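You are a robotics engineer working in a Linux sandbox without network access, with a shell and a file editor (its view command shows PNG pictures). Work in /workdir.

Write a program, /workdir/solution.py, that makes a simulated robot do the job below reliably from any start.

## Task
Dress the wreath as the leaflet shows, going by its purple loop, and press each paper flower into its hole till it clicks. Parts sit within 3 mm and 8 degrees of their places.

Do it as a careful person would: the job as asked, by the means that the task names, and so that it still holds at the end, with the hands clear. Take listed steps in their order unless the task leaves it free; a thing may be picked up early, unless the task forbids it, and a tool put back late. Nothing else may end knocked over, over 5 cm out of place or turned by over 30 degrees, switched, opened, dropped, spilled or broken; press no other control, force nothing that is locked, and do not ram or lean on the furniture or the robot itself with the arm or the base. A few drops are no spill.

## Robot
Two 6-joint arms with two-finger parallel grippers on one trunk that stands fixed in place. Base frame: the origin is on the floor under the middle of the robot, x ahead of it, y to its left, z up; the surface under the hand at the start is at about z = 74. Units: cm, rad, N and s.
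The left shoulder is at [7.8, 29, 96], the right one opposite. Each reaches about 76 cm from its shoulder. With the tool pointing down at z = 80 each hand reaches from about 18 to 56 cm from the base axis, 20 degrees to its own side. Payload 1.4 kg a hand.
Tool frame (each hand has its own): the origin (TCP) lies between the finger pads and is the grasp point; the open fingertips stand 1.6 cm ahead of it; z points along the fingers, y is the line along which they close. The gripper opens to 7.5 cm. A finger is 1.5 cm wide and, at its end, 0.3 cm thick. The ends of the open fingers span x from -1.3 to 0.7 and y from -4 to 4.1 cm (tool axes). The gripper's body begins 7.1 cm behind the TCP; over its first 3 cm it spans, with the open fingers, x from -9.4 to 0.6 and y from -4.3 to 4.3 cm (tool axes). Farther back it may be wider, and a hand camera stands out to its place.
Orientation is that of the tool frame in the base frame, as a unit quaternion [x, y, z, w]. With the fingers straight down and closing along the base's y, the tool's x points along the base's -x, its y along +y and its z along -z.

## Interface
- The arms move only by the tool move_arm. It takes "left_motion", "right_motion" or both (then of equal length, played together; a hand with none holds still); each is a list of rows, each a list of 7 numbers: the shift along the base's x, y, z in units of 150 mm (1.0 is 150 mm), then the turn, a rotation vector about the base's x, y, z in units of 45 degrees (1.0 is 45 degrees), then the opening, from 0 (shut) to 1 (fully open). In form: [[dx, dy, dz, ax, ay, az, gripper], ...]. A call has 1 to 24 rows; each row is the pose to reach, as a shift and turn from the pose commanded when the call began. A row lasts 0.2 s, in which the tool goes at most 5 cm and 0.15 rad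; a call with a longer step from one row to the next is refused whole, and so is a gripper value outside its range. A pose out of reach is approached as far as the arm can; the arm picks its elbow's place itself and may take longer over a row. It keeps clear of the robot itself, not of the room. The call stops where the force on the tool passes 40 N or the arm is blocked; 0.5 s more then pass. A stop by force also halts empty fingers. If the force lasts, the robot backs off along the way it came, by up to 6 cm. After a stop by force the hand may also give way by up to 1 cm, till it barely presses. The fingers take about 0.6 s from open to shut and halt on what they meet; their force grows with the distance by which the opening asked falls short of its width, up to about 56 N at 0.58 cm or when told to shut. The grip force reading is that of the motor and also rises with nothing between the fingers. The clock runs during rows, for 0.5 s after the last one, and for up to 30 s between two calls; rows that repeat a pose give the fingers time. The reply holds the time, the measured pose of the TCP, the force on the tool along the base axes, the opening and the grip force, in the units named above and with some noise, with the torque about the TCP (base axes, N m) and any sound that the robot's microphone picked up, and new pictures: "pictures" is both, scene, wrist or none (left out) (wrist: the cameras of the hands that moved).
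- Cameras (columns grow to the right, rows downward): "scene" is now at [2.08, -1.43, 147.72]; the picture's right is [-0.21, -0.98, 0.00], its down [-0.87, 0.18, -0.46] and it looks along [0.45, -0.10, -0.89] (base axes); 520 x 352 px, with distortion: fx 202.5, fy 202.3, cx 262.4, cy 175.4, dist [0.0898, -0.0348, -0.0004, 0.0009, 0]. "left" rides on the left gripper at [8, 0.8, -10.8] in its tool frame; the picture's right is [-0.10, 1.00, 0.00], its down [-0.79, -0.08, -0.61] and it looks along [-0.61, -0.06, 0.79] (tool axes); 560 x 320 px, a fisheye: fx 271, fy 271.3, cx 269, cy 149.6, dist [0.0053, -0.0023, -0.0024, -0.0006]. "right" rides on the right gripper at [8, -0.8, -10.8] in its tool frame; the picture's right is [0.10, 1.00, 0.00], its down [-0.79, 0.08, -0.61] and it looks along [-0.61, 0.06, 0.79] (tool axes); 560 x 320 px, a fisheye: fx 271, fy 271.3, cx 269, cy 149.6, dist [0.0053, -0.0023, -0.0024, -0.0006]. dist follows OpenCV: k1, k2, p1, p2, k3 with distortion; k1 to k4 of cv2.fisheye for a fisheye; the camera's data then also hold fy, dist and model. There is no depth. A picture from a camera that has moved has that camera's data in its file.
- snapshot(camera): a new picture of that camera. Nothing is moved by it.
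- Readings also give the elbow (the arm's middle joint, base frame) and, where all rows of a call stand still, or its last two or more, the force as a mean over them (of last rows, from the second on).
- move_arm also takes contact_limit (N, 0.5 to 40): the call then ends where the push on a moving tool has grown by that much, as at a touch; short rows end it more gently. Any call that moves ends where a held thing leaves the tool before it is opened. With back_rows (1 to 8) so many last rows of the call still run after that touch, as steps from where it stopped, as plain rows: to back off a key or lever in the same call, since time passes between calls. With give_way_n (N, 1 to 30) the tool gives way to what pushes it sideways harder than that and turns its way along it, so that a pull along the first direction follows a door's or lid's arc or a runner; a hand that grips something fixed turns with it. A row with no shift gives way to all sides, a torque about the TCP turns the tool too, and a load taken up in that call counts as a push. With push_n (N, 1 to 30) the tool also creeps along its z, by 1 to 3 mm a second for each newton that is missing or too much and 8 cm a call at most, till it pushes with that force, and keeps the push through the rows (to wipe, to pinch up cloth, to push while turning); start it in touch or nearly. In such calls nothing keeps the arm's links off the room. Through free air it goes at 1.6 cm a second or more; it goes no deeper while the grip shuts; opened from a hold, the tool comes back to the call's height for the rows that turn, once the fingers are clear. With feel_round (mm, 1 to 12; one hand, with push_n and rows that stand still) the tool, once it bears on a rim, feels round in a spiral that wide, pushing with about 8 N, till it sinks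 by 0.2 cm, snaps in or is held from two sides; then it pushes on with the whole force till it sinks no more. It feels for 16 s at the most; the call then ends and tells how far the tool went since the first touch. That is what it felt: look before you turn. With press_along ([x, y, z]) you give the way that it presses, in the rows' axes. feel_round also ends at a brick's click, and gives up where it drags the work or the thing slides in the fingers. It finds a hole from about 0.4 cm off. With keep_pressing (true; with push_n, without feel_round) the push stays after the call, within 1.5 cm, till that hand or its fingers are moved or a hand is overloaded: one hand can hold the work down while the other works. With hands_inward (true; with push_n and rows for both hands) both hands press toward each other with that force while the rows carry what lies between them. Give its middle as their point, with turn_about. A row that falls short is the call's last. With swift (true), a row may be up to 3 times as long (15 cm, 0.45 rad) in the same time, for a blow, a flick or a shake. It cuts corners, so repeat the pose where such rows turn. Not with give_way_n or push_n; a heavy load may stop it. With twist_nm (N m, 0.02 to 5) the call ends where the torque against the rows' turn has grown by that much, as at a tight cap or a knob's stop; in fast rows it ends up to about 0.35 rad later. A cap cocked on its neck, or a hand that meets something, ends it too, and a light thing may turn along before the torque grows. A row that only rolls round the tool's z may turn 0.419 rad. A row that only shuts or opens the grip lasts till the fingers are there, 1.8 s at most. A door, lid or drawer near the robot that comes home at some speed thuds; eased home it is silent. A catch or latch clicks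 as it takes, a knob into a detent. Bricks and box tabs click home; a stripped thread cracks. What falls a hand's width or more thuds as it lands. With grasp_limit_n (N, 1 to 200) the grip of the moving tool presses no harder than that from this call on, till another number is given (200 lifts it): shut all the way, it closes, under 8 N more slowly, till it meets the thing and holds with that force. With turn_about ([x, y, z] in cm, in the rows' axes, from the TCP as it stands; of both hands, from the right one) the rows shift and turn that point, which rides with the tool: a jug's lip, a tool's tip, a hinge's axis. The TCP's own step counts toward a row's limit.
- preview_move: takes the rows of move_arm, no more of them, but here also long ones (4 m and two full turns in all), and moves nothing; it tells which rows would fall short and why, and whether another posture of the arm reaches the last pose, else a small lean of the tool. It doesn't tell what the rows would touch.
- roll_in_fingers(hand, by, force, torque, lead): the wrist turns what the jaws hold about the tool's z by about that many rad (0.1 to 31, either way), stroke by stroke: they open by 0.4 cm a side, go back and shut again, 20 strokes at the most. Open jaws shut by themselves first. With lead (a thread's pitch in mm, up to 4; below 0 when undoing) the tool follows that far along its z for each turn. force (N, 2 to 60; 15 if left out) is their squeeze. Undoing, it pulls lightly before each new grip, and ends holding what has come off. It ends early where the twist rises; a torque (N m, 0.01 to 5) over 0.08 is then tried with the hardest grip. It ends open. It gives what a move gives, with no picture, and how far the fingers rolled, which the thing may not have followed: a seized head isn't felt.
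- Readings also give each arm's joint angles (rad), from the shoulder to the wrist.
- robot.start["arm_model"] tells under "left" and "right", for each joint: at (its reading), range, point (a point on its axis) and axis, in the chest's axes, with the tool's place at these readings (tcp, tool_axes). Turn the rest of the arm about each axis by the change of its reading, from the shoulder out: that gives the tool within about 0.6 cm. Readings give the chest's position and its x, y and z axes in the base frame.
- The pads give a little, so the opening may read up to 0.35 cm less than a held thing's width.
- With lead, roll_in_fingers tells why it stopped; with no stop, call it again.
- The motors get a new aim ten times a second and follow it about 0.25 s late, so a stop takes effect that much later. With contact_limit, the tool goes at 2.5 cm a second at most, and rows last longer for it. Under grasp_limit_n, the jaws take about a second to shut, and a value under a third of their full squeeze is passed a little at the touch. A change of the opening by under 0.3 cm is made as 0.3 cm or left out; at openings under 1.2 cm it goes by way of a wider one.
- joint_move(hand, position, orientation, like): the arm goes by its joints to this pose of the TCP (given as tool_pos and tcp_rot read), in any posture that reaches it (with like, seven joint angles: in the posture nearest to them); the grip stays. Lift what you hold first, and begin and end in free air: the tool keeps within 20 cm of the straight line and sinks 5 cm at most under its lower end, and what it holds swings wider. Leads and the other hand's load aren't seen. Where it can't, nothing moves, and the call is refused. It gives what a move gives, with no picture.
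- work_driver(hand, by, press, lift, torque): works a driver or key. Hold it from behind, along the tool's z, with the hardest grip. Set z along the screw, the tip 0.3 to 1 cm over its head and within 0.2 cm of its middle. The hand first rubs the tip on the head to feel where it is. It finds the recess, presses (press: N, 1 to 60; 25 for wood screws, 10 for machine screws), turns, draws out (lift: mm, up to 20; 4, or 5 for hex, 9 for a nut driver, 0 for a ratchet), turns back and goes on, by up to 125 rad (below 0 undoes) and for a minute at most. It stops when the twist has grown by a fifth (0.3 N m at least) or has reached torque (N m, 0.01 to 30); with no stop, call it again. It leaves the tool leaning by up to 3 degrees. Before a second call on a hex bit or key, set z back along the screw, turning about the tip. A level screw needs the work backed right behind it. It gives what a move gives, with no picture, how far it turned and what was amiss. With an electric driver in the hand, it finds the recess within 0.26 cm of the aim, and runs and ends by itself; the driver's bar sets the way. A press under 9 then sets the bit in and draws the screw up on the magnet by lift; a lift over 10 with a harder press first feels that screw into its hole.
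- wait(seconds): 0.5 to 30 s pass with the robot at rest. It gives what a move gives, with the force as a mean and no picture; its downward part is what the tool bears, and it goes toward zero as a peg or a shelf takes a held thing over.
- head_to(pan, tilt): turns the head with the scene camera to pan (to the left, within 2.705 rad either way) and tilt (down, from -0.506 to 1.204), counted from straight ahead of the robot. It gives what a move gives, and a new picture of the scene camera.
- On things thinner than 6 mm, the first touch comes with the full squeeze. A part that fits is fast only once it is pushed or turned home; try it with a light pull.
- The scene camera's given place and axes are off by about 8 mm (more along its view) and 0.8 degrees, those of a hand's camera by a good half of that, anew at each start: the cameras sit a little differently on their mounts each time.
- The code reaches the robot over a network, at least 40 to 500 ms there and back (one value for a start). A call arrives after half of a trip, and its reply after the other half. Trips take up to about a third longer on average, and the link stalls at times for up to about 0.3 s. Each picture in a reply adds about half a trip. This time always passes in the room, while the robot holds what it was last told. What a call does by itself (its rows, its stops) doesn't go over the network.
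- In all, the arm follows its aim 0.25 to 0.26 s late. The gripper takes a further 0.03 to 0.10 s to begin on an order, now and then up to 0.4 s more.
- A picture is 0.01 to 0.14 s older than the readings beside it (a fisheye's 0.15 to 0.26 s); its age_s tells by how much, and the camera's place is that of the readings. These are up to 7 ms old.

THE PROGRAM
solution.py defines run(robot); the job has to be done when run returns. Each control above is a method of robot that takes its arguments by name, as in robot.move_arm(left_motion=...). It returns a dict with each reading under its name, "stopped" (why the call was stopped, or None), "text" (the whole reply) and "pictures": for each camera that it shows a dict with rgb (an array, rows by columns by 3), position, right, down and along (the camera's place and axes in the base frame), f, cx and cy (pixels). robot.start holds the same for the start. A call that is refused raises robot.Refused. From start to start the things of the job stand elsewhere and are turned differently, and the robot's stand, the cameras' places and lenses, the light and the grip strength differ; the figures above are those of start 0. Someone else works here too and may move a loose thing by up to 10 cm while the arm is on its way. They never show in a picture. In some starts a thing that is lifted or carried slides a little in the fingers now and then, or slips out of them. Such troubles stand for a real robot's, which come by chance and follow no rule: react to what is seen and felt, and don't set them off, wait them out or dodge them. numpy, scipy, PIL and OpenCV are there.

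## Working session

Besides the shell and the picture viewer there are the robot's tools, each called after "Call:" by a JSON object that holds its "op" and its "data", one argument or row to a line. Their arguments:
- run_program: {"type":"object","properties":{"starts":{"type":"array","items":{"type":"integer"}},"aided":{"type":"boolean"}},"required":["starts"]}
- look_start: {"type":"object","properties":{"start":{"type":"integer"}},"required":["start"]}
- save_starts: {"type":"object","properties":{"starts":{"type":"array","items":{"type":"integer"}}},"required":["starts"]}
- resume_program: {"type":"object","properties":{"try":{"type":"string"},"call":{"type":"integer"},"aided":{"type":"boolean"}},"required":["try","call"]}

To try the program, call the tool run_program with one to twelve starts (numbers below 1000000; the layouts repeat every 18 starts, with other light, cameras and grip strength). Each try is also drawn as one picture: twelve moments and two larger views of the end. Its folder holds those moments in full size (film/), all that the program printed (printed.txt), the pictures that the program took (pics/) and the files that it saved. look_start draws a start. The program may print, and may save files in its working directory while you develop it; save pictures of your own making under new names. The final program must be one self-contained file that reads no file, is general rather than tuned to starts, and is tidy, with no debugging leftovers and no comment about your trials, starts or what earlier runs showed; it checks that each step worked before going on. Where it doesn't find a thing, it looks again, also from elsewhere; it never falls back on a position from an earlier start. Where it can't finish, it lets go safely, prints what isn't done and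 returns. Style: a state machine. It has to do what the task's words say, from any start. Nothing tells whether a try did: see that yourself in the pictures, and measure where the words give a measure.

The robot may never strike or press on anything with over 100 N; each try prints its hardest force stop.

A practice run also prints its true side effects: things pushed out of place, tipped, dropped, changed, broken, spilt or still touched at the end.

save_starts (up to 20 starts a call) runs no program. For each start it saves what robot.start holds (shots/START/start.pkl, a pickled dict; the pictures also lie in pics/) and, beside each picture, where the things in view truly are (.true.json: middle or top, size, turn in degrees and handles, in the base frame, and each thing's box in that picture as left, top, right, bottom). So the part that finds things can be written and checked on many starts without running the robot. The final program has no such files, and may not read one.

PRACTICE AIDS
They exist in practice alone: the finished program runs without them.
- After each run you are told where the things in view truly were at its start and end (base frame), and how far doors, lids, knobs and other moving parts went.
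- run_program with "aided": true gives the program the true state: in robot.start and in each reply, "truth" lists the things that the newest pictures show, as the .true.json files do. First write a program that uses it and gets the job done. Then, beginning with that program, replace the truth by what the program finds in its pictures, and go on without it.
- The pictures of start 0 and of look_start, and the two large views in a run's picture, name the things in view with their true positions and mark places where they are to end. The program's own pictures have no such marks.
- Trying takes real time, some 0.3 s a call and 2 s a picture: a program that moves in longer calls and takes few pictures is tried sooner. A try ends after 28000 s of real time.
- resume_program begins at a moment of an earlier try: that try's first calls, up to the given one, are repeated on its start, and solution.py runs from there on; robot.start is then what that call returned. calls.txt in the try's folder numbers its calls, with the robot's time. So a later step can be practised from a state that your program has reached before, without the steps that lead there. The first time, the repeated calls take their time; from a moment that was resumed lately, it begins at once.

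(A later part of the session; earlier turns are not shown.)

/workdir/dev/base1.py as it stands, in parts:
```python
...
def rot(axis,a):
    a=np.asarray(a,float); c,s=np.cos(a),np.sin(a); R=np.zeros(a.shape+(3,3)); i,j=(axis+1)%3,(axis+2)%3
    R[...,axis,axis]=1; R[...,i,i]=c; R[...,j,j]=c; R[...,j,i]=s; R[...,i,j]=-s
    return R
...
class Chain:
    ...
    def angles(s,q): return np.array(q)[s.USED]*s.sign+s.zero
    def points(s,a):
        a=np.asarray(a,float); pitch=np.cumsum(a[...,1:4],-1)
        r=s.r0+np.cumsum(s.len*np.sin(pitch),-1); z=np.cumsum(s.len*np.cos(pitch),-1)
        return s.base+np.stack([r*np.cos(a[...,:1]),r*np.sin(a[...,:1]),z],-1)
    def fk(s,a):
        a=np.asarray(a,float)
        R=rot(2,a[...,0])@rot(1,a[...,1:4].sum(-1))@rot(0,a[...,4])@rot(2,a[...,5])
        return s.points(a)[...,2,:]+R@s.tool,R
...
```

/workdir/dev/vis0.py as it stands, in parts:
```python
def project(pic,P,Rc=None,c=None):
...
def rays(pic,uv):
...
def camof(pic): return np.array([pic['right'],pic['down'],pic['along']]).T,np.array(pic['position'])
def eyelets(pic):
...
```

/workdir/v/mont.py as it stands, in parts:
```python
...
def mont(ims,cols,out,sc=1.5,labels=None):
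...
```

```bash
cd /workdir; cat > v/an5.py <<'E'
for f in ['base1','vis0']: exec(open(f'/workdir/dev/{f}.py').read())
import sys, warnings; warnings.simplefilter('ignore')
def ring(c,yaw,RR,z):
    ang=np.radians(yaw+90+12+24*np.arange(15))
    return np.c_[c[0]+RR*np.cos(ang),c[1]+RR*np.sin(ang),np.full(15,z)]
def assoc(pic,W):
    e=eyelets(pic); Rc,cc=camof(pic)
    d=rays(pic,e[:,:2])@Rc.T; P=cc+d*((76.4-cc[2])/d[:,2:3])
    sz=e[:,2]/pic['f']*np.linalg.norm(P-cc,axis=1); k=(sz>1.05)&(sz<1.7); e=e[k];P=P[k]
    if len(e)<7: return None
    f=least_squares(lambda x:np.hypot(*(P[:,:2]-x[:2]).T)-x[2],[*W['centre'][:2],11],loss='soft_l1',f_scale=.3)
    k=np.abs(f.fun)<.9; e=e[k];P=P[k]
    if len(e)<7: return None
    a0=np.radians(W['yaw']+102)
    a=np.arctan2(P[:,1]-f.x[1],P[:,0]-f.x[0]); ph=np.angle(np.exp(15j*(a-a0)).sum())/15
    return e[:,:2],np.round((a-a0-ph)/np.radians(24)).astype(int)%15
for run in sys.argv[1:]:
    L=pickle.load(open(run+'/log.pkl','rb')); D=[]; K={h:Chain(L[0][2],h) for h in('left','right')}
    prev={h:K[h].angles(L[0][2][h+'_joint angles']) for h in K}; dirn={h:np.zeros(6) for h in K}
    for i,(n,k,r,c) in enumerate(L):
        if 'clock' in r:
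            for h in K:
                a=K[h].angles(r[h+'_joint angles']); dirn[h]=np.where(np.abs(a-prev[h])>.02,np.sign(a-prev[h]),dirn[h]); prev[h]=a
        W=[t for t in r.get('truth',[]) if 'leafy' in t['name']]
        if not W: continue
        W=W[0]
        for h,pic in r.get('pictures',{}).items():
            a=assoc(pic,W) if h!='scene' and i>0 else None
            if a is None: continue
            uv,idx=a; Rc,cc=camof(pic); H=ring(W['centre'],W['yaw'],11,76.2)
            f=least_squares(lambda x:(project(pic,H[idx],Rot.from_rotvec(x[3:]).as_matrix()@Rc,cc+x[:3])-uv).ravel(),np.zeros(6))
            if f.fun.std()<.25: D.append(dict(i=i,h=h,W=W,pic={k:v for k,v in pic.items() if k!='rgb'},uv=uv,idx=idx,a=prev[h],dir=dirn[h],p=np.array(r[h+'_tool_pos']),R=Rot.from_quat(r[h+'_tcp_rot']).as_matrix(),pnp=f.x,lag=prev[h]-c[h]))
    print(run,len(D))
    pickle.dump((D,{k:v for k,v in L[0][2].items() if k!='pictures'}),open(run+'/obs.pkl','wb'))
E
python3 v/an5.py runs/006_start*
cat > v/an6.py <<'E'
for f in ['base1','vis0']: exec(open(f'/workdir/dev/{f}.py').read())
import sys
def ring(c,yaw,RR,z):
    ang=np.radians(yaw+90+12+24*np.arange(15))
    return np.c_[c[0]+RR*np.cos(ang),c[1]+RR*np.sin(ang),np.full(15,z)]
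def tau(K,a):
    E,P3,Wp=K.points(a); p,R=K.fk(a); pl=rot(2,a[0]); S=K.base+K.r0*pl[:,0]
    P=[K.base,S,E,P3,Wp,Wp]; AX=[pl[:,2],pl[:,1],pl[:,1],pl[:,1],(pl@rot(1,a[1:4].sum()))[:,0],R[:,2]]
    ms=[(1,1.4,(S+E)/2),(2,1.0,(E+P3)/2),(3,.45,(P3+Wp)/2),(4,.4,Wp+R[:,2]*3),(5,.6,p+R@[-3.5,0,-9])]
    return np.array([sum(np.cross((c-P[j])/100,[0,0,-9.81*m])@AX[j] for l,m,c in ms if l>=j) for j in range(6)])
names=dict(off=6,cam=3,camr=3,k=6,b=6,d=6,len=3,tool=3,base=3,baser=2,gain=6)
pri=dict(off=.05,cam=.4,camr=.01,k=.02,b=.02,d=.02,len=.5,tool=1.,base=.5,baser=.02,gain=.02)
def fit(D,st,use):
    K={h:Chain(st,h) for h in('left','right')}
    n=sum(names[u] for u in use)
    for o in D:
        o['tau']=tau(K[o['h']],o['a']); Rc,c=camof(o['pic']); o['Rm']=o['R'].T@Rc; o['cm']=o['R'].T@(c-o['p']); o['fk']=K[o['h']].fk(o['a'])
    def unpack(x):
        P={k:np.zeros(v) for k,v in names.items()}; i=0
        for u in use: P[u]=x[i:i+names[u]]; i+=names[u]
        return P
    def res(x,per=False):
        out=[];pr=[]
        for j,h in enumerate(K):
            P=unpack(x[5+j*n:5+(j+1)*n]); k=K[h]; l0,t0=k.len,k.tool; k.len=l0+P['len']; k.tool=t0+P['tool']
            pr+=[P[u]/pri[u] for u in use]
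            Rb=Rot.from_rotvec([*P['baser'],0]).as_matrix(); Rr=Rot.from_rotvec(P['camr']).as_matrix()
            for o in D:
                if o['h']!=h: continue
                H=ring(np.array(o['W']['centre'][:2])+x[1:3],o['W']['yaw']+x[3],x[0],x[4])
                p,R=k.fk(o['a']+P['off']+P['k']*o['tau']+P['b']*np.tanh(o['tau']/.05)+P['d']*o['dir']+P['gain']*o['a'])
                p=Rb@(p-k.base)+k.base+P['base']; R=Rb@R
                p=p+o['p']-o['fk'][0]; R=R@o['fk'][1].T@o['R']
                out.append((project(o['pic'],H[o['idx']],R@Rr@o['Rm'],p+R@(o['cm']+P['cam']))-o['uv']).ravel())
            k.len,k.tool=l0,t0
        if per: return np.array([np.sqrt((e**2).mean()) for e in out])
        return np.r_[np.concatenate(out)/3,x[1:3]/.3,x[3]/.3,(x[4]-76.2)/.3,np.concatenate(pr)]
    x=np.zeros(5+2*n);x[0]=11;x[4]=76.2
    x=least_squares(res,x,x_scale='jac',max_nfev=12).x; e=res(x,True)
    print(use,'rms',np.sqrt((e**2).mean()).round(2),'max',e.max().round(1),'R,w',x[:5])
    for j,h in enumerate(K):
        P=unpack(x[5+j*n:5+(j+1)*n]); print('     ',h,*[f"{u}={P[u] if u in('cam','len','tool','base') else np.degrees(P[u])}" for u in use])
    return e
if __name__=='__main__':
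  for run in sys.argv[1:]:
    D,st=pickle.load(open(run+'/obs.pkl','rb')); print(run)
    for extra in [[],['k'],['k','d'],['k','b','d'],['k','d','tool'],['k','d','len','base','baser'],['k','d','gain']]:
        fit(D,st,['off','cam','camr']+extra)
E
time python3 v/an6.py runs/006_start5 runs/006_start12
```

```text
runs/006_start12 49
runs/006_start13 24
runs/006_start3 49
runs/006_start5 49
runs/006_start5
['off', 'cam', 'camr'] rms 0.81 max 1.5 R,w [10.92  0.22  0.85  1.26 75.83]
      left off=[ 1.59  0.02  0.28 -0.33 -1.27 -2.85] cam=[ 0.5  -0.05 -0.46] camr=[-0.71 -0.12 -0.1 ]
      right off=[ 1.99  0.03  0.01 -5.12  1.61  2.52] cam=[ 0.24 -0.58 -0.8 ] camr=[-0.02 -0.08  0.35]
['off', 'cam', 'camr', 'k'] rms 0.81 max 1.6 R,w [10.87  0.18  0.55  1.05 76.04]
      left off=[ 1.29 -0.14 -1.31  0.04 -1.32 -2.93] cam=[ 0.37 -0.03 -0.28] camr=[-0.62  0.05 -0.11] k=[-0.    0.01  0.19  0.67 -0.61  0.  ]
      right off=[ 1.69 -1.79  0.93 -4.93  1.54  2.43] cam=[ 0.17 -0.56 -0.53] camr=[-0.01 -0.03  0.35] k=[-0.    0.1  -0.07  0.46  1.08 -0.01]
['off', 'cam', 'camr', 'k', 'd'] rms 0.57 max 0.9 R,w [10.79  0.24  0.46  0.99 76.14]
      left off=[ 1.15  0.06 -2.43  0.31 -1.41 -2.98] cam=[ 0.27  0.03 -0.16] camr=[-0.55  0.05 -0.13] k=[-0.    0.02  0.31  0.61 -0.75 -0.  ] d=[-0.17 -0.03  0.06  0.02 -0.11 -0.11]
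      right off=[ 1.55 -1.96  0.7  -4.76  1.53  2.4 ] cam=[ 0.08 -0.54 -0.39] camr=[ 0.03 -0.06  0.33] k=[ 0.    0.11 -0.05  0.51  0.96 -0.02] d=[-0.09 -0.01 -0.02 -0.03 -0.1  -0.14]
['off', 'cam', 'camr', 'k', 'b', 'd'] rms 0.56 max 0.9 R,w [10.79  0.2   0.38  0.89 76.1 ]
      left off=[ 1.04  0.3  -1.77  0.2  -1.41 -2.98] cam=[ 0.28  0.03 -0.15] camr=[-0.57  0.02 -0.12] k=[-0.    0.01  0.2   0.52 -0.52 -0.  ] b=[ 0.    0.05 -0.28  0.18 -0.06 -0.02] d=[-0.17 -0.01  0.07  0.04 -0.11 -0.11]
      right off=[ 1.51 -1.86  1.6  -4.83  1.56  2.43] cam=[ 0.13 -0.55 -0.24] camr=[-0.01 -0.12  0.34] k=[ 0.    0.1  -0.25  0.49  0.21 -0.  ] b=[ 0.   -0.3   0.26  0.19  0.22 -0.04] d=[-0.08  0.02 -0.04 -0.02 -0.05 -0.13]
['off', 'cam', 'camr', 'k', 'd', 'tool'] rms 0.56 max 0.9 R,w [10.81  0.24  0.45  0.98 76.18]
      left off=[ 1.14  0.17 -2.47  0.32 -1.41 -2.98] cam=[ 0.04  0.01 -0.04] camr=[-0.55  0.03 -0.13] k=[-0.    0.01  0.31  0.51 -0.86 -0.  ] d=[-0.17 -0.03  0.06  0.02 -0.11 -0.11] tool=[ 0.27  0.02 -0.22]
      right off=[ 1.56 -1.73  0.64 -4.87  1.55  2.6 ] cam=[ 0.   -0.09 -0.08] camr=[-0.04 -0.02  0.14] k=[-0.    0.1  -0.03  0.33  0.63 -0.02] d=[-0.08 -0.01 -0.02 -0.02 -0.09 -0.13] tool=[ 0.07 -0.54 -0.51]
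['off', 'cam', 'camr', 'k', 'd', 'len', 'base', 'baser'] rms 0.42 max 0.9 R,w [10.75  0.09 -0.02  0.26 76.23]
      left off=[ 0.15  0.06 -1.56  0.33 -1.27 -3.22] cam=[ 0.3   0.05 -0.09] camr=[-0.52 -0.03 -0.14] k=[-0.    0.06  0.26  0.39  0.36 -0.01] d=[-0.16 -0.04  0.04  0.01 -0.1  -0.07] len=[ 0.02  0.1  -0.15] base=[ 0.58 -0.06  0.02] baser=[-0.16 -0.74]
      right off=[ 0.62 -0.76 -0.36 -4.39  1.57  2.27] cam=[ 0.06 -0.56 -0.28] camr=[-0.01 -0.14  0.34] k=[-0.    0.05 -0.12  0.58  0.32 -0.01] d=[-0.09 -0.01 -0.01 -0.02 -0.09 -0.1 ] len=[-0.14 -0.2  -0.24] base=[-0.82  0.13 -0.1 ] baser=[-0.38  0.09]
['off', 'cam', 'camr', 'k', 'd', 'gain'] rms 0.52 max 1.0 R,w [10.73  0.21  0.08  0.75 76.19]
      left off=[ 0.29  0.54 -3.03  0.73 -1.33 -3.05] cam=[ 0.21 -0.   -0.2 ] camr=[-0.61  0.1  -0.11] k=[ 0.    0.11  0.27  0.38  0.17 -0.02] d=[-0.15 -0.03  0.06  0.02 -0.11 -0.09] gain=[-0.78 -0.99 -0.06 -0.18  0.42 -0.14]
      right off=[ 0.96 -1.75  1.78 -4.13  1.6   2.34] cam=[ 0.04 -0.56 -0.2 ] camr=[-0.   -0.19  0.35] k=[-0.   -0.01  0.03  0.4   0.22  0.01] d=[-0.1  -0.01 -0.01 -0.03 -0.09 -0.13] gain=[ 0.47  0.54 -0.58 -0.56 -0.33  0.11]
runs/006_start12
['off', 'cam', 'camr'] rms 0.75 max 1.6 R,w [10.88 -0.2   0.3   0.39 75.64]
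      left off=[ 1.61 -0.1   0.95 -1.83  2.06  2.07] cam=[-0.62 -0.51 -0.18] camr=[ 0.07 -0.37  0.29]
      right off=[-0.13  0.34  0.26 -2.6  -1.36 -1.02] cam=[ 0.97  0.14 -1.2 ] camr=[ 0.02 -0.19 -0.13]
['off', 'cam', 'camr', 'k'] rms 0.73 max 1.7 R,w [10.81 -0.28  0.21  0.36 75.93]
      left off=[ 1.45 -1.04  0.49 -1.67  2.01  1.95] cam=[-0.76 -0.49 -0.07] camr=[ 0.13 -0.18  0.27] k=[ 0.    0.06  0.1   0.42 -0.4   0.  ]
      right off=[-0.16 -1.02  0.02 -2.25 -1.36 -1.04] cam=[ 0.87  0.14 -0.95] camr=[-0.01 -0.12 -0.13] k=[0.   0.07 0.08 0.53 0.72 0.01]
['off', 'cam', 'camr', 'k', 'd'] rms 0.54 max 1.3 R,w [10.75 -0.25  0.16  0.31 76.02]
      left off=[ 1.35 -0.93 -0.21 -1.48  1.98  1.94] cam=[-0.84 -0.45  0.  ] camr=[ 0.15 -0.2   0.25] k=[-0.    0.07  0.17  0.41 -0.47  0.01] d=[-0.16 -0.02  0.   -0.01 -0.1  -0.07]
      right off=[-0.19 -1.34 -0.56 -1.95 -1.34 -0.99] cam=[ 0.82  0.18 -0.8 ] camr=[ 0.1  -0.2  -0.14] k=[-0.    0.1   0.14  0.6   0.7   0.  ] d=[-0.08 -0.05  0.02 -0.02 -0.13 -0.07]
['off', 'cam', 'camr', 'k', 'b', 'd'] rms 0.52 max 1.3 R,w [10.75 -0.24  0.1   0.3  75.98]
      left off=[ 1.31 -0.66 -0.19 -1.52  1.99  1.91] cam=[-0.83 -0.46  0.02] camr=[ 0.15 -0.21  0.25] k=[ 0.    0.06  0.16  0.41 -0.34  0.  ] b=[ 0.   -0.11 -0.03  0.02 -0.03  0.06] d=[-0.16 -0.02  0.   -0.01 -0.1  -0.07]
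      right off=[-0.22 -1.14  0.16 -2.17 -1.29 -1.03] cam=[ 0.85  0.15 -0.77] camr=[ 0.04 -0.25 -0.13] k=[0.   0.1  0.02 0.43 0.46 0.  ] b=[-0.   -0.18  0.03  0.2   0.05  0.05] d=[-0.08 -0.03  0.01 -0.02 -0.12 -0.07]
['off', 'cam', 'camr', 'k', 'd', 'tool'] rms 0.53 max 1.3 R,w [10.78 -0.23  0.11  0.29 76.11]
      left off=[ 1.36 -0.95 -0.19 -1.49  2.03  2.1 ] cam=[-0.12 -0.07 -0.02] camr=[ 0.08 -0.07  0.11] k=[ 0.    0.06  0.16  0.4  -0.59  0.  ] d=[-0.15 -0.02  0.   -0.01 -0.1  -0.08] tool=[-0.76 -0.45 -0.09]
      right off=[-0.24 -0.98 -0.61 -2.08 -1.35 -1.09] cam=[ 0.11  0.03 -0.15] camr=[ 0.11 -0.16 -0.07] k=[0.   0.09 0.16 0.29 0.15 0.01] d=[-0.08 -0.05  0.02 -0.02 -0.11 -0.06] tool=[ 0.71  0.17 -0.98]
['off', 'cam', 'camr', 'k', 'd', 'len', 'base', 'baser'] rms 0.43 max 1.3 R,w [10.78 -0.07  0.03  0.08 76.16]
      left off=[ 0.86 -0.02  0.08 -1.62  2.19  1.62] cam=[-0.73 -0.37 -0.01] camr=[ 0.35 -0.36  0.21] k=[ 0.    0.04  0.09  0.24  0.35 -0.  ] d=[-0.15 -0.06 -0.01 -0.03 -0.1  -0.05] len=[ 0.04 -0.09 -0.18] base=[0.37 0.07 0.1 ] baser=[ 0.37 -0.71]
      right off=[-0.33 -0.48 -0.82 -1.82 -1.43 -0.81] cam=[ 0.86  0.15 -0.72] camr=[-0.03 -0.23 -0.12] k=[-0.    0.06  0.08  0.47  0.8  -0.01] d=[-0.08 -0.03  0.03 -0.03 -0.11 -0.07] len=[ 0.12  0.04 -0.19] base=[-0.18 -0.14  0.02] baser=[-0.38 -0.44]
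['off', 'cam', 'camr', 'k', 'd', 'gain'] rms 0.53 max 1.3 R,w [10.73 -0.22  0.02  0.23 76.04]
      left off=[ 0.96 -0.03 -0.29 -1.25  2.02  1.92] cam=[-0.84 -0.46 -0.08] camr=[ 0.13 -0.21  0.26] k=[0.   0.01 0.2  0.19 0.15 0.01] d=[-0.14 -0.02  0.01 -0.01 -0.1  -0.08] gain=[-0.48 -0.13 -0.27 -0.25  0.28 -0.03]
      right off=[-0.48 -1.72 -0.54 -1.58 -1.32 -1.04] cam=[ 0.8   0.17 -0.65] camr=[ 0.09 -0.25 -0.14] k=[-0.    0.11  0.17  0.57  0.13  0.01] d=[-0.09 -0.05  0.02 -0.02 -0.12 -0.08] gain=[ 0.23  0.08 -0.03 -0.15 -0.42  0.05]
real	0m16.830s
user	0m22.592s
sys	0m0.108s
```

```bash
cd /workdir; cat > v/an7.py <<'E'
exec(open('/workdir/v/an6.py').read().split("names=")[0])
import glob
A=[]
for run in sorted(glob.glob('runs/006*')):
    L=pickle.load(open(run+'/log.pkl','rb')); K={h:Chain(L[0][2],h) for h in('left','right')}
    for h in K:
        prev=K[h].angles(L[0][2][h+'_joint angles']); pend=None; B=[]
        for i,(n,k,r,c) in enumerate(L):
            if h+'_motion' not in k and k.get('hand')!=h: continue
            if n=='move_arm' and 'pictures' not in k and len(k[h+'_motion'])==24: continue
            a=K[h].angles(r[h+'_joint angles'])
            if 'pictures' in k and i>2: B.append(np.r_[a-prev,a-c[h],tau(K[h],a)])
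            prev=a
        B=np.array(B)[:23]; s=''
        for j in range(6):
            m=np.abs(B[:,j])>.05; sg=np.sign(B[m,j]); t=B[m,12+j]
            M=np.c_[-sg,-sg*np.abs(t),np.ones(m.sum()),t] if j in(1,2) else np.c_[-sg,np.ones(m.sum())]
            x=np.linalg.lstsq(M,B[m,6+j]*1000,rcond=None)[0]; s+=f' j{j} {x.round(1)} sd {(M@x-B[m,6+j]*1000).std():.1f}'
        print(run[-7:],h[0],s); A.append(B)
B=np.vstack(A)
for j in range(6):
    m=np.abs(B[:,j])>.05; sg=np.sign(B[m,j]); t=B[m,12+j]
    M=np.c_[-sg,-sg*np.abs(t),np.ones(m.sum()),t]
    x=np.linalg.lstsq(M,B[m,6+j]*1000,rcond=None)[0]; print(j,x,(M@x-B[m,6+j]*1000).std(),'tau',t.min(),t.max())
E
python3 v/an7.py
python3 - <<'E'
import pickle,numpy as np,cv2,sys
sys.path.insert(0,'/workdir/v'); from mont import mont
L=pickle.load(open('/workdir/runs/006_start5/log.pkl','rb')); o=[]
for h in['left','right']:
    ims=np.array([r['pictures'][h]['rgb'] for n,k,r,c in L[1:] if h in r.get('pictures',{})][:22])
    o.append(np.median(ims,0).astype(np.uint8)[100:,60:500,::-1])
mont(o,1,'/workdir/v/a.png',3)
E
```

```text
start12 l  j0 [ 4.8 -0.2] sd 2.4 j1 [11.3  1.3 -9.   1.1] sd 2.9 j2 [-31.1   9.8 -26.5   6.4] sd 3.7 j3 [14.8  1.4] sd 3.7 j4 [15.4 -0.6] sd 3.2 j5 [12.4  1.2] sd 2.0
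start12 r  j0 [2.8 0. ] sd 3.0 j1 [ 5.8  2.  -0.3  0.5] sd 3.2 j2 [-7.1  4.8 42.1 -8.4] sd 6.7 j3 [16.4  1.2] sd 4.6 j4 [16.6  0.3] sd 2.4 j5 [13.1  0.3] sd 1.8
start13 l  j0 [ 5.  -0.1] sd 3.2 j1 [-1.5  3.2 -0.8  0.6] sd 3.1 j2 [-1.3  3.7 14.2 -1.9] sd 3.5 j3 [14.7 -0.2] sd 4.0 j4 [15.1 -2.3] sd 3.1 j5 [10.7 -0.1] sd 2.8
start13 r  j0 [ 4.9 -0.3] sd 3.1 j1 [ 15.7   1.  -11.2   1.4] sd 6.3 j2 [-37.2  10.8 -47.2  10.6] sd 8.9 j3 [12.3  0.1] sd 6.8 j4 [17.3  0.3] sd 2.4 j5 [14.2  1.2] sd 2.1
_start3 l  j0 [ 4.7 -0.6] sd 3.9 j1 [ 3.9  2.4 -7.6  1.2] sd 4.8 j2 [ -0.6   3.4 -39.2   9.2] sd 6.5 j3 [13.8 -1.2] sd 6.3 j4 [15.5 -0.7] sd 3.5 j5 [13.2  0.2] sd 2.3
_start3 r  j0 [2.6 0.2] sd 3.6 j1 [14.3  0.7  9.3 -1.1] sd 6.0 j2 [120.9 -21.7  15.9  -1.4] sd 11.6 j3 [15.5 -2.4] sd 7.0 j4 [16.8  0.2] sd 2.5 j5 [10.8  0. ] sd 2.8
_start5 l  j0 [ 7.4 -0.3] sd 3.2 j1 [-13.1   4.   20.7  -1.5] sd 4.0 j2 [ 51.8  -7.5 -13.7   3.2] sd 10.8 j3 [14.8  0.2] sd 5.8 j4 [11.4 -0.5] sd 3.1 j5 [15.6  0. ] sd 2.3
_start5 r  j0 [2.2 0.1] sd 3.7 j1 [-3.1  3.1 -5.9  1. ] sd 5.2 j2 [  76.   -12.5 -109.2   23.2] sd 7.3 j3 [16.2  1.4] sd 3.8 j4 [13.8  0.8] sd 3.9 j5 [14.   0.3] sd 2.8
0 [ 4.3   0.   -0.18  0.  ] 3.636521396694742 tau 0.0 0.0
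1 [ 4.67  2.15 -3.92  0.73] 5.294842488136008 tau -0.5987988064756219 12.17495343969318
2 [19.39 -0.75 -7.55  2.43] 8.40294895566747 tau 4.314432173158841 5.578650286363476
3 [13.06  5.15 -1.27  3.65] 5.464924681686136 tau -0.35042181483594326 0.814565468150465
4 [13.66  0.96  0.15 23.55] 2.8573211996454653 tau -0.22042583108358638 0.26319192042846207
5 [ 13.26 -52.05   0.37  20.6 ] 2.9014087342832124 tau -0.015329975710788478 0.015272257956783556
```

View /workdir/v/a.png

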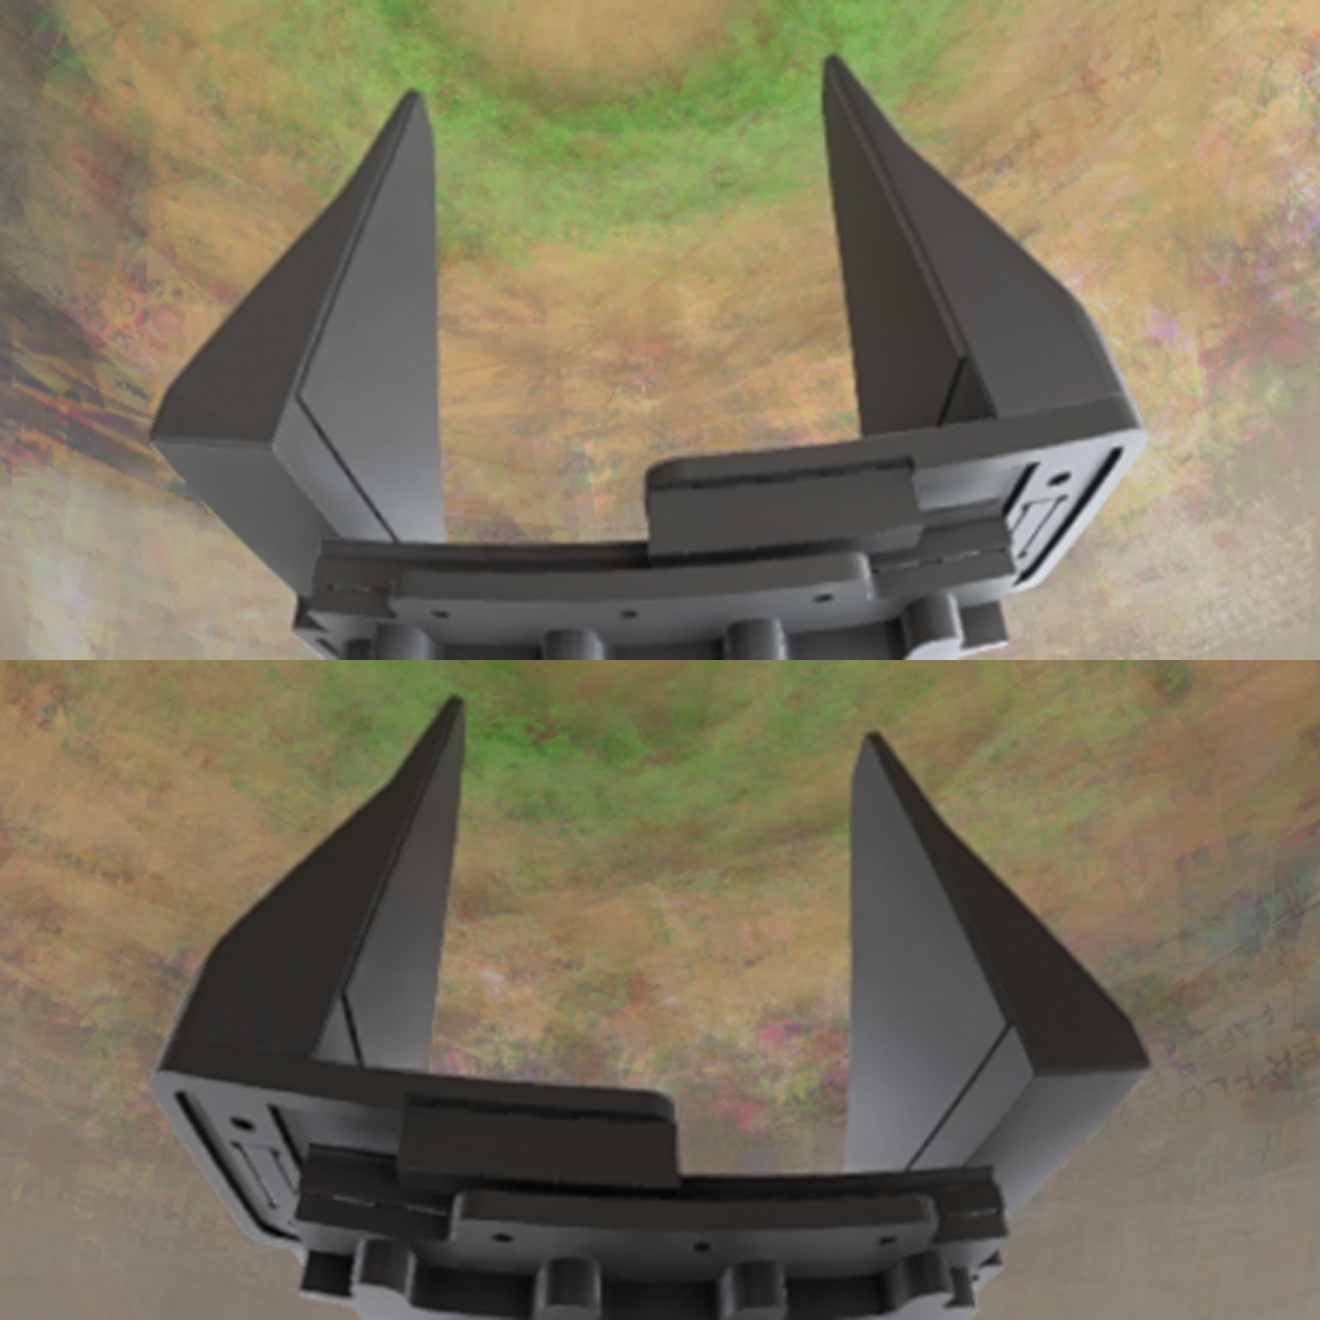

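```bash
mkdir -p /workdir/src; cd /workdir; cat > src/p1_geometry.py <<'E'
import numpy as np
import cv2
from scipy.optimize import least_squares, linear_sum_assignment
from scipy.spatial.transform import Rotation

SIDES = ("left", "right")
UP = np.array([0.0, 0.0, 1.0])

# Sizes of the work, in cm.
TABLE_Z = 74.0
RING_TOP = TABLE_Z + 2.2
RING_RADIUS = 10.8
HOLES = 15
EYELET_WIDTH = 1.3
PEG = 1.4


# ---------------------------------------------------------------- geometry

def rot(axis, angle):
    """Rotation matrices about a coordinate axis (0, 1 or 2)."""
    angle = np.asarray(angle, float)
    i, j = (axis + 1) % 3, (axis + 2) % 3
    R = np.zeros(angle.shape + (3, 3))
    R[..., axis, axis] = 1
    R[..., i, i] = R[..., j, j] = np.cos(angle)
    R[..., j, i] = np.sin(angle)
    R[..., i, j] = -np.sin(angle)
    return R


def turn(vector):
    return Rotation.from_rotvec(vector).as_matrix()


def apply(R, v):
    return (R @ np.asarray(v, float)[..., None])[..., 0]


def norm(v):
    return np.linalg.norm(v, axis=-1)


def unit(v):
    return v / np.maximum(norm(v), 1e-9)[..., None]


def wrap(angle):
    return (angle + np.pi) % (2 * np.pi) - np.pi


def bearing(v):
    return np.arctan2(v[..., 1], v[..., 0])


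def grid(*axes):
    return [a.ravel() for a in np.meshgrid(*axes, indexing="ij")]


def stance(heading, lean):
    """Tool axes with a level closing line. The fingers lean toward the heading; the camera trails."""
    return rot(2, heading) @ rot(1, np.pi - np.asarray(lean))


class Chain:
    """Closed-form kinematics of one arm, for arrays of poses.

    The six angles are: heading, shoulder, elbow and wrist pitch, wrist swing, roll."""

    USED = [0, 1, 3, 4, 5, 6]

    def __init__(self, start, side):
        model = start["arm_model"][side]
        chest, axes = np.array(start["chest position"]), np.array(start["chest axes"]).T
        point = np.array(model["point"])[self.USED] @ axes.T + chest
        axis = np.array(model["axis"])[self.USED] @ axes.T
        R = Rotation.from_matrix(axes @ np.array(model["tool_axes"]).T).as_matrix()
        wrist = point[5] + axis[5] * ((point[4] - point[5]) @ axis[5])
        self.base = np.r_[point[0, :2], point[1, 2]]
        self.offset = norm(point[1] - self.base)
        self.tool = R.T @ (axes @ np.array(model["tcp"]) + chest - wrist)
        heading = bearing(wrist - self.base)
        plane = rot(2, heading)
        links = np.diff(np.vstack([point[1:4], wrist]), axis=0) @ plane
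        self.lengths = np.hypot(links[:, 0], links[:, 2])
        upper, fore, _ = np.arctan2(links[:, 0], links[:, 2])
        pitch, swing, roll = self._wrist_angles(plane.T @ R)
        at = np.array([heading, upper, fore - upper, pitch - fore, swing, roll])
        own_axes = np.array([UP] + [plane[:, 1]] * 3 + [(plane @ rot(1, pitch))[:, 0], R[:, 2]])
        self.sign = np.sign((own_axes * axis).sum(1))
        self.zero = at - self.sign * np.array(model["at"])[self.USED]
        self.limits = np.sort(np.array(model["range"])[self.USED] * self.sign[:, None] + self.zero[:, None])
        self.limits[2, 0] = 0.15  # a straight elbow is singular

    @staticmethod
    def _wrist_angles(M):
        return (np.arctan2(M[..., 0, 2], M[..., 2, 2]) % (2 * np.pi),
                -np.arcsin(np.clip(M[..., 1, 2], -1, 1)), np.arctan2(M[..., 1, 0], M[..., 1, 1]))

    def angles(self, readings):
        return np.array(readings)[self.USED] * self.sign + self.zero

    def joints(self, a):
        """Places of the elbow, the wrist's pitch joint and the wrist's centre."""
        pitch = np.cumsum(a[..., 1:4], -1)
        r = self.offset + np.cumsum(self.lengths * np.sin(pitch), -1)
        z = np.cumsum(self.lengths * np.cos(pitch), -1)
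        return self.base + np.stack([r * np.cos(a[..., :1]), r * np.sin(a[..., :1]), z], -1)

    def forward(self, a):
        R = rot(2, a[..., 0]) @ rot(1, a[..., 1:4].sum(-1)) @ rot(0, a[..., 4]) @ rot(2, a[..., 5])
        return self.joints(a)[..., 2, :] + R @ self.tool, R

    def inverse(self, p, R):
        w = p - R @ self.tool - self.base
        heading = bearing(w)
        pitch, swing, roll = self._wrist_angles(rot(2, -heading) @ R)
        l1, l2, l3 = self.lengths
        r = norm(w[..., :2]) - self.offset - l3 * np.sin(pitch)
        z = w[..., 2] - l3 * np.cos(pitch)
        elbow = np.arccos(np.clip((r * r + z * z - l1 * l1 - l2 * l2) / (2 * l1 * l2), -1, 1))
        upper = np.arctan2(r, z) - np.arctan2(l2 * np.sin(elbow), l1 + l2 * np.cos(elbow))
        return np.stack([heading, upper, elbow, pitch - upper - elbow, swing, roll], -1)

    def room(self, a):
        """Angle left to the nearest joint limit; negative out of reach."""
        return np.minimum(a - self.limits[:, 0], self.limits[:, 1] - a).min(-1)

    def load(self, a):
        """Rough gravity torques (N m) on the joints."""
        s = np.sin(np.cumsum(a[..., 1:4], -1))
        wrist = 1.1 * s[..., 2] + 0.5 * s[..., 2] * np.cos(a[..., 4])
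        elbow = wrist + 4.8 * s[..., 1]
        none = np.zeros_like(wrist)
        return np.stack([none, elbow + 8.1 * s[..., 0], elbow, wrist, none, none], -1)
E
cat > src/p2_camera.py <<'E'


# ---------------------------------------------------------------- pictures

class View:
    """A picture with its lens and the best known pose of its camera."""

    def __init__(self, picture, arm=None):
        self.rgb = picture["rgb"]
        self.focal = np.array([picture["f"], picture["fy"]])
        self.centre = np.array([picture["cx"], picture["cy"]])
        self.dist = np.array(picture["dist"])
        self.fisheye = picture["model"] == "fisheye"
        self.position = np.array(picture["position"], float)
        self.axes = np.array([picture["right"], picture["down"], picture["along"]], float).T
        self.arm = arm
        if arm:
            self.angles, self.heading, self.opening = arm.angles, arm.heading.copy(), arm.opening
            self.place()

    def place(self):
        self.position, self.axes = self.arm.camera(self.angles, self.heading)

    def _distort(self, xy):
        r2, k = (xy * xy).sum(-1, keepdims=True), self.dist
        if self.fisheye:
            return xy * (1 + r2 * (k[0] + r2 * (k[1] + r2 * (k[2] + r2 * k[3]))))
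        return xy * (1 + r2 * (k[0] + r2 * k[1])) + 2 * xy * (xy @ k[[3, 2]])[..., None] + r2 * k[[3, 2]]

    def pixels(self, v):
        """Pixels of points given in the camera's axes."""
        if self.fisheye:
            r = np.maximum(norm(v[..., :2]), 1e-9)
            xy = v[..., :2] * (np.minimum(np.arctan2(r, v[..., 2]), 1.6) / r)[..., None]
        else:
            xy = np.clip(v[..., :2] / np.maximum(v[..., 2:], 1e-3), -1.5, 1.5)
        return self._distort(xy) * self.focal + self.centre

    def project(self, points):
        return self.pixels((points - self.position) @ self.axes)

    def rays(self, pixels):
        """Unit rays through pixels, in the base frame."""
        seen = (np.asarray(pixels, float) - self.centre) / self.focal
        xy = seen.copy()
        for _ in range(8):
            xy += seen - self._distort(xy)
        r = norm(xy)[..., None]
        v = np.concatenate([xy * np.sinc(r / np.pi), np.cos(r)] if self.fisheye else [xy, np.ones_like(r)], -1)
        return unit(v) @ self.axes.T

    def on_level(self, pixels, z):
        d = self.rays(pixels)
        return self.position + d * (z - self.position[2]) / np.minimum(d[..., 2:], -0.02)

    def inside(self, pixels, margin=0):
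        size = np.array(self.rgb.shape[1::-1])
        return ((pixels >= margin) & (pixels < size - 1 - margin)).all(-1)


def find_eyelets(view):
    """Pixels of the round brass islands in the wreath's green."""
    zoom = 3
    r, g, b = cv2.split(cv2.resize(view.rgb, None, fx=zoom, fy=zoom, interpolation=cv2.INTER_CUBIC).astype(np.float32))
    green = (g - r > 0.05 * (g + r + 10)) & (g > 1.15 * b)
    count, labels, stats, centres = cv2.connectedComponentsWithStats((~green).astype(np.uint8), connectivity=4)
    found = []
    for i in range(1, count):
        x, y, w, h, area = stats[i]
        if not 60 < area < 9000 or min(w, h) < 5 or min(x, y) == 0 or x + w == r.shape[1] or y + h == r.shape[0]:
            continue
        spread = np.sqrt(np.linalg.eigvalsh(np.cov(np.nonzero(labels[y:y + h, x:x + w] == i))))
        pixel = (centres[i] - 1) / zoom
        width = 4 * spread[1] / zoom / view.focal[0] * norm(view.on_level(pixel, RING_TOP) - view.position)
        if area > 0.95 * 4 * np.pi * spread.prod() and 0.75 < width / EYELET_WIDTH < 1.35:
            found.append(pixel)
    return np.array(found).reshape(-1, 2)
E
cat > src/p3_arm.py <<'E'


# ---------------------------------------------------------------- arms

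class Arm:
    """One arm: calibrated kinematics, and motions that allow for the joints' friction."""

    SAG = np.radians([0, 0.07, 0.15, 0.4, 0, 0])  # per N m
    PLAY = np.radians([0.12, 0.03, 0, 0, 0.1, 0.09])
    # Spread of what calibration finds: joint zeros, camera shift, camera turn, shoulder sag.
    SPREAD = np.r_[0.02, 0.015, 0.02, 0.06, 0.04, 0.05, [0.5] * 3, [0.01] * 3, 0.0006]
    FULL_OPENING = 7.5

    def __init__(self, link, side):
        self.link, self.side = link, side
        self.chain = Chain(link.state, side)
        self.sense = 1 if side == "left" else -1
        self.errors = np.zeros(len(self.SPREAD))
        self.heading = np.zeros(6)  # the way in which each joint last moved
        self.angles = self.command = self.chain.angles(self.reading("joint angles"))
        self.grip = min(1.0, self.opening / self.FULL_OPENING)
        p, R = self.chain.forward(self.angles)
        view = View(link.state["pictures"][side])
        self.mount = R.T @ (view.position - p), Rotation.from_matrix(R.T @ view.axes).as_matrix()

    def reading(self, name):
        return self.link.state[f"{self.side}_{name}"]

    @property
    def opening(self):
        return self.reading("opening")

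    def update(self):
        angles = self.chain.angles(self.reading("joint angles"))
        self.heading += np.clip((angles - self.angles) / 0.003, -2, 2) * (np.abs(angles - self.angles) > 0.0015)
        self.heading, self.angles = np.clip(self.heading, -1, 1), angles

    # True poses from read angles, and back.

    def _deviation(self, a, heading, errors):
        sag = self.SAG + np.array([0, errors[12], 0, 0, 0, 0])
        return errors[:6] + sag * (self.chain.load(a) - [0, 8, 5, 0, 0, 0]) - self.PLAY * heading

    def pose(self, a=None, heading=0.0):
        if a is None:
            a, heading = self.angles, self.heading
        return self.chain.forward(a + self._deviation(a, heading, self.errors))

    def solve(self, p, R):
        a = self.chain.inverse(p, R)
        return a - self._deviation(a, 0.0, self.errors)

    def camera_mount(self, errors=None):
        errors = self.errors if errors is None else errors
        return self.mount[0] + errors[6:9], turn(errors[9:12]) @ self.mount[1]

    def camera(self, a, heading=0.0, errors=None):
        errors = self.errors if errors is None else errors
        p, R = self.chain.forward(a + self._deviation(a, heading, errors))
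        place, axes = self.camera_mount(errors)
        return p + R @ place, R @ axes

    # Motions.

    def _lead(self, a, way):
        """How far the command has to be ahead of joints that move this way."""
        load = self.chain.load(a)[1]
        friction = np.array([0.006, 0.005 + 0.0022 * abs(load), 0.017, 0.015, 0.014, 0.012])
        return friction * way - [0, 0.0007 * load - 0.003, 0.004, 0, 0, 0]

    def send(self, commands, rest=0, **options):
        """Play commanded joint angles as rows. False where the robot cut the motion short."""
        rows = [self.command]
        for a in commands:
            a = np.clip(a, self.chain.limits[:, 0] + 0.01, self.chain.limits[:, 1] - 0.01)
            p, R = self.chain.forward(np.linspace(rows[-1], a, 9))
            size = max(norm(np.diff(p, axis=0)).max() / 4.6,
                       Rotation.from_matrix(R[1:] @ R[:-1].transpose(0, 2, 1)).magnitude().max() / 0.14)
            rows.extend(np.linspace(rows[-1], a, max(1, int(np.ceil(8 * size))) + 1)[1:])
        rows = np.array(rows[1:] + rows[-1:] * rest)
        for part in np.array_split(rows, -(-len(rows) // 24)):
            p0, R0 = self.chain.forward(self.command)
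            p, R = self.chain.forward(part)
            motion = np.c_[(p - p0) / 15, Rotation.from_matrix(R @ R0.T).as_rotvec() / (np.pi / 4),
                           np.full(len(p), self.grip)]
            reply = self.link.call("move_arm", **{f"{self.side}_motion": motion.tolist()}, **options)
            self.command = part[-1]
            if reply["stopped"] or "out of reach" in reply["text"]:
                self.resume()
                return False
        return True

    def resume(self):
        """Give the robot an absolute pose, so that the commanded one is known again."""
        p, R = self.chain.forward(self.angles)
        self.command = self.angles
        try:
            self.link.call("joint_move", hand=self.side, position=p.tolist(),
                           orientation=Rotation.from_matrix(R).as_quat().tolist())
        except self.link.robot.Refused:
            pass

    def follow(self, path, rest=0, **options):
        """Lead the joints through these angles, one row each."""
        path = np.vstack([self.angles, path])
        way, commands = np.zeros(6), []
        for i in range(1, len(path)):
            ahead = path[min(i + 2, len(path) - 1)] - path[max(0, min(i - 1, len(path) - 4))]
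            way = np.where(np.abs(ahead) > 0.001, np.sign(ahead), way)
            if i == 1:
                commands.append(path[0] + self._lead(path[0], way))
            commands.append(path[i] + self._lead(path[i], way))
        return self.send(commands, rest, **options)

    def go(self, a, rest=0):
        """Straight through joint space, at full speed but for the last bit."""
        near = a - (a - self.angles) * min(0.3, 0.03 / max(np.abs(a - self.angles).max(), 1e-6))
        return self.follow([near, a], rest)

    def line(self, p, R=None, step=1.0, rest=0, **options):
        """Move the tool along a straight line, by this much a row."""
        p0, R0 = self.pose(self.angles)
        R = R0 if R is None else R
        swing = Rotation.from_matrix(R @ R0.T).as_rotvec()
        t = np.linspace(0, 1, 2 + int(max(norm(p - p0), 20 * norm(swing)) / step))[1:, None]
        path = self.solve(p0 + t * (p - p0), turn(t * swing) @ R0)
        return self.chain.room(path).min() > -0.05 and self.follow(path, rest, **options)

    def trim(self, point, target, tolerance=0.08, height=0.25, tries=6):
        """Bring a point of the tool onto a target, mostly with the small joints, which stick least."""
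        for attempt in range(tries + 1):
            p, R = self.pose()
            error = target - p - R @ point
            if attempt == tries or (norm(error[:2]) < tolerance and abs(error[2]) < height):
                break
            moved = self.pose(self.angles + 1e-4 * np.eye(6), self.heading)
            J = (moved[0] + moved[1] @ point - p - R @ point).T / 1e-4
            large = abs(error[2]) > height or norm(error[:2]) > 0.8
            freedom = np.array([0.3, 0.6, 0.6, 1, 1, 0] if large else [0, 0, 0, 1, 1, 0])
            weight = np.array([1, 1, 1.0 if large else 0.1])
            change = freedom * np.linalg.lstsq(weight[:, None] * J * freedom, weight * error, rcond=0.02)[0]
            way = np.sign(change) * (np.abs(change) > 0.0015)
            goal = self.angles + change * np.abs(way)
            goal = goal + self._lead(goal, way) + self.PLAY * (way - self.heading) * np.abs(way)
            kick = way * np.array([0.004, 0.01, 0.01, 0.014, 0.012, 0])
            self.send([goal + kick, goal], rest=3)
        return error

    def set_grip(self, opening, rest=3, **options):
        self.grip = float(np.clip(opening / self.FULL_OPENING, 0, 1))
        return self.send([self.command], rest, **options)

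    def look(self):
        return View(self.link.call("snapshot", camera=self.side)["pictures"][self.side], self)


class Link:
    """The robot's controls, with its latest readings and what it has heard."""

    def __init__(self, robot):
        self.robot, self.state = robot, robot.start
        self.arms = {}
        self.arms = {side: Arm(self, side) for side in SIDES}

    def call(self, control, **arguments):
        reply = getattr(self.robot, control)(**arguments)
        if "clock" in reply:
            self.state = reply
            for arm in self.arms.values():
                arm.update()
        return reply
E
cat > v/an8.py <<'E'
# finger tips: pixel positions vs. kinematic calibration
for f in ['p1_geometry','p2_camera','p3_arm']: exec(open(f'/workdir/src/{f}.py').read())
import pickle,glob
np.set_printoptions(suppress=True,linewidth=200,precision=2)
class R0: pass
def tips(views,arm):
    rgb=np.median([v.rgb for v in views],0).astype(np.float32)
    sat=np.median([(v.rgb.max(2).astype(np.float32)-v.rgb[...,2])/(v.rgb.max(2)+10.) for v in views],0).astype(np.float32)
    place,axes=arm.camera_mount(np.zeros(13)); v=views[0]; out=[]
    for s in(-1,1):
        c=v.pixels((np.array([0,s*3.9,1.5])-place)@axes); 
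        down=unit(v.pixels((np.array([0,s*3.9,0])-place)@axes)-c)
        x0,y0=(c-[36,36]).astype(int); z=4
        crop=cv2.resize(sat[y0:y0+90,x0:x0+72],None,fx=z,fy=z,interpolation=cv2.INTER_CUBIC)
        lo,hi=np.percentile(crop,[5,60]); m=(crop<(lo+hi)/2).astype(np.uint8)
        n,lab,st,_=cv2.connectedComponentsWithStats(m); m=lab==1+st[1:,4].argmax()
        P=(np.argwhere(m)[:,::-1]-1.5)/z+[x0,y0]; t=P@down
        top=np.sort(t)[8]; mid=P[t<top+4].mean(0); out.append(mid+down*(top-mid@down))
    return np.array(out)
for run in sorted(glob.glob('runs/006*')):
    L=pickle.load(open(run+'/log.pkl','rb')); r0=R0(); r0.start=L[0][2]; link=Link(r0)
    for h,arm in link.arms.items():
        V=[View(r['pictures'][h]) for n,k,r,c in L[1:] if h in r.get('pictures',{})]
        for sub in (V[:7],V[7:14]):
            t=tips(sub,arm); v=sub[0]; v.axes=arm.mount[1]; d=v.rays(t)
            # tips at y=+-3.9 : camera position relative to the tip midpoint
            A=np.c_[d[1],-d[0]]; l=np.linalg.lstsq(A,[0,7.8,0],rcond=None)[0]; mid=(l[0]*d[1]+l[1]*d[0])/2
            print(run,h,t.ravel(),'mid from nominal cam',arm.mount[0]+mid,'res',A@l-[0,7.8,0],arm.mount[0])
E
python3 v/an8.py
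```

```text
runs/006_start12 left [203.51 114.36 350.72 102.19] mid from nominal cam [1.12 0.51 1.49] res [-0. -0. -0.] [  7.92   0.75 -10.76]
runs/006_start12 left [203.32 114.03 350.46 102.34] mid from nominal cam [1.12 0.5  1.5 ] res [-0.03 -0.   -0.01] [  7.92   0.75 -10.76]
runs/006_start12 right [198.55 118.19 330.35 130.6 ] mid from nominal cam [-0.58 -0.25  2.62] res [-0.08 -0.   -0.05] [  7.79  -0.88 -10.61]
runs/006_start12 right [199.06 118.3  330.62 131.25] mid from nominal cam [-0.61 -0.22  2.62] res [-0.11 -0.   -0.07] [  7.79  -0.88 -10.61]
runs/006_start13 left [190.29 134.41 337.02 121.22] mid from nominal cam [ 0.38 -0.36  0.96] res [ 0.05 -0.    0.03] [  7.93   0.73 -10.75]
runs/006_start13 left [190.15 134.03 337.24 121.48] mid from nominal cam [ 0.4  -0.35  0.94] res [ 0.02 -0.    0.01] [  7.93   0.73 -10.75]
runs/006_start13 right [208.15 108.3  344.53 120.57] mid from nominal cam [0.47 0.37 2.22] res [-0.02 -0.   -0.01] [  7.99  -0.85 -10.83]
runs/006_start13 right [207.51 108.02 344.82 120.88] mid from nominal cam [0.52 0.36 2.13] res [-0.05 -0.   -0.03] [  7.99  -0.85 -10.83]
runs/006_start3 left [205.34 127.77 350.34 116.73] mid from nominal cam [0.53 0.54 1.34] res [-0.04 -0.   -0.03] [  8.     0.86 -10.74]
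runs/006_start3 left [205.27 127.87 350.14 117.02] mid from nominal cam [0.51 0.53 1.35] res [-0.05 -0.   -0.03] [  8.     0.86 -10.74]
runs/006_start3 right [200.93 114.75 335.84 124.49] mid from nominal cam [0.01 0.09 2.33] res [ 0.07 -0.    0.04] [  7.91  -0.71 -10.77]
runs/006_start3 right [201.3  114.95 335.93 124.96] mid from nominal cam [-0.02  0.11  2.34] res [ 0.05 -0.    0.03] [  7.91  -0.71 -10.77]
runs/006_start5 left [198.55 131.39 336.79 119.86] mid from nominal cam [ 0.01 -0.09  1.85] res [ 0.01 -0.    0.  ] [  7.94   0.83 -10.73]
runs/006_start5 left [198.58 131.54 336.85 119.63] mid from nominal cam [ 0.01 -0.09  1.85] res [ 0.02 -0.    0.02] [  7.94   0.83 -10.73]
runs/006_start5 right [211.69 114.19 348.84 125.66] mid from nominal cam [0.28 0.62 1.99] res [ 0.02 -0.    0.01] [  7.93  -0.85 -10.84]
runs/006_start5 right [212.64 114.18 349.08 125.96] mid from nominal cam [0.24 0.67 2.05] res [ 0.01 -0.    0.  ] [  7.93  -0.85 -10.84]
```

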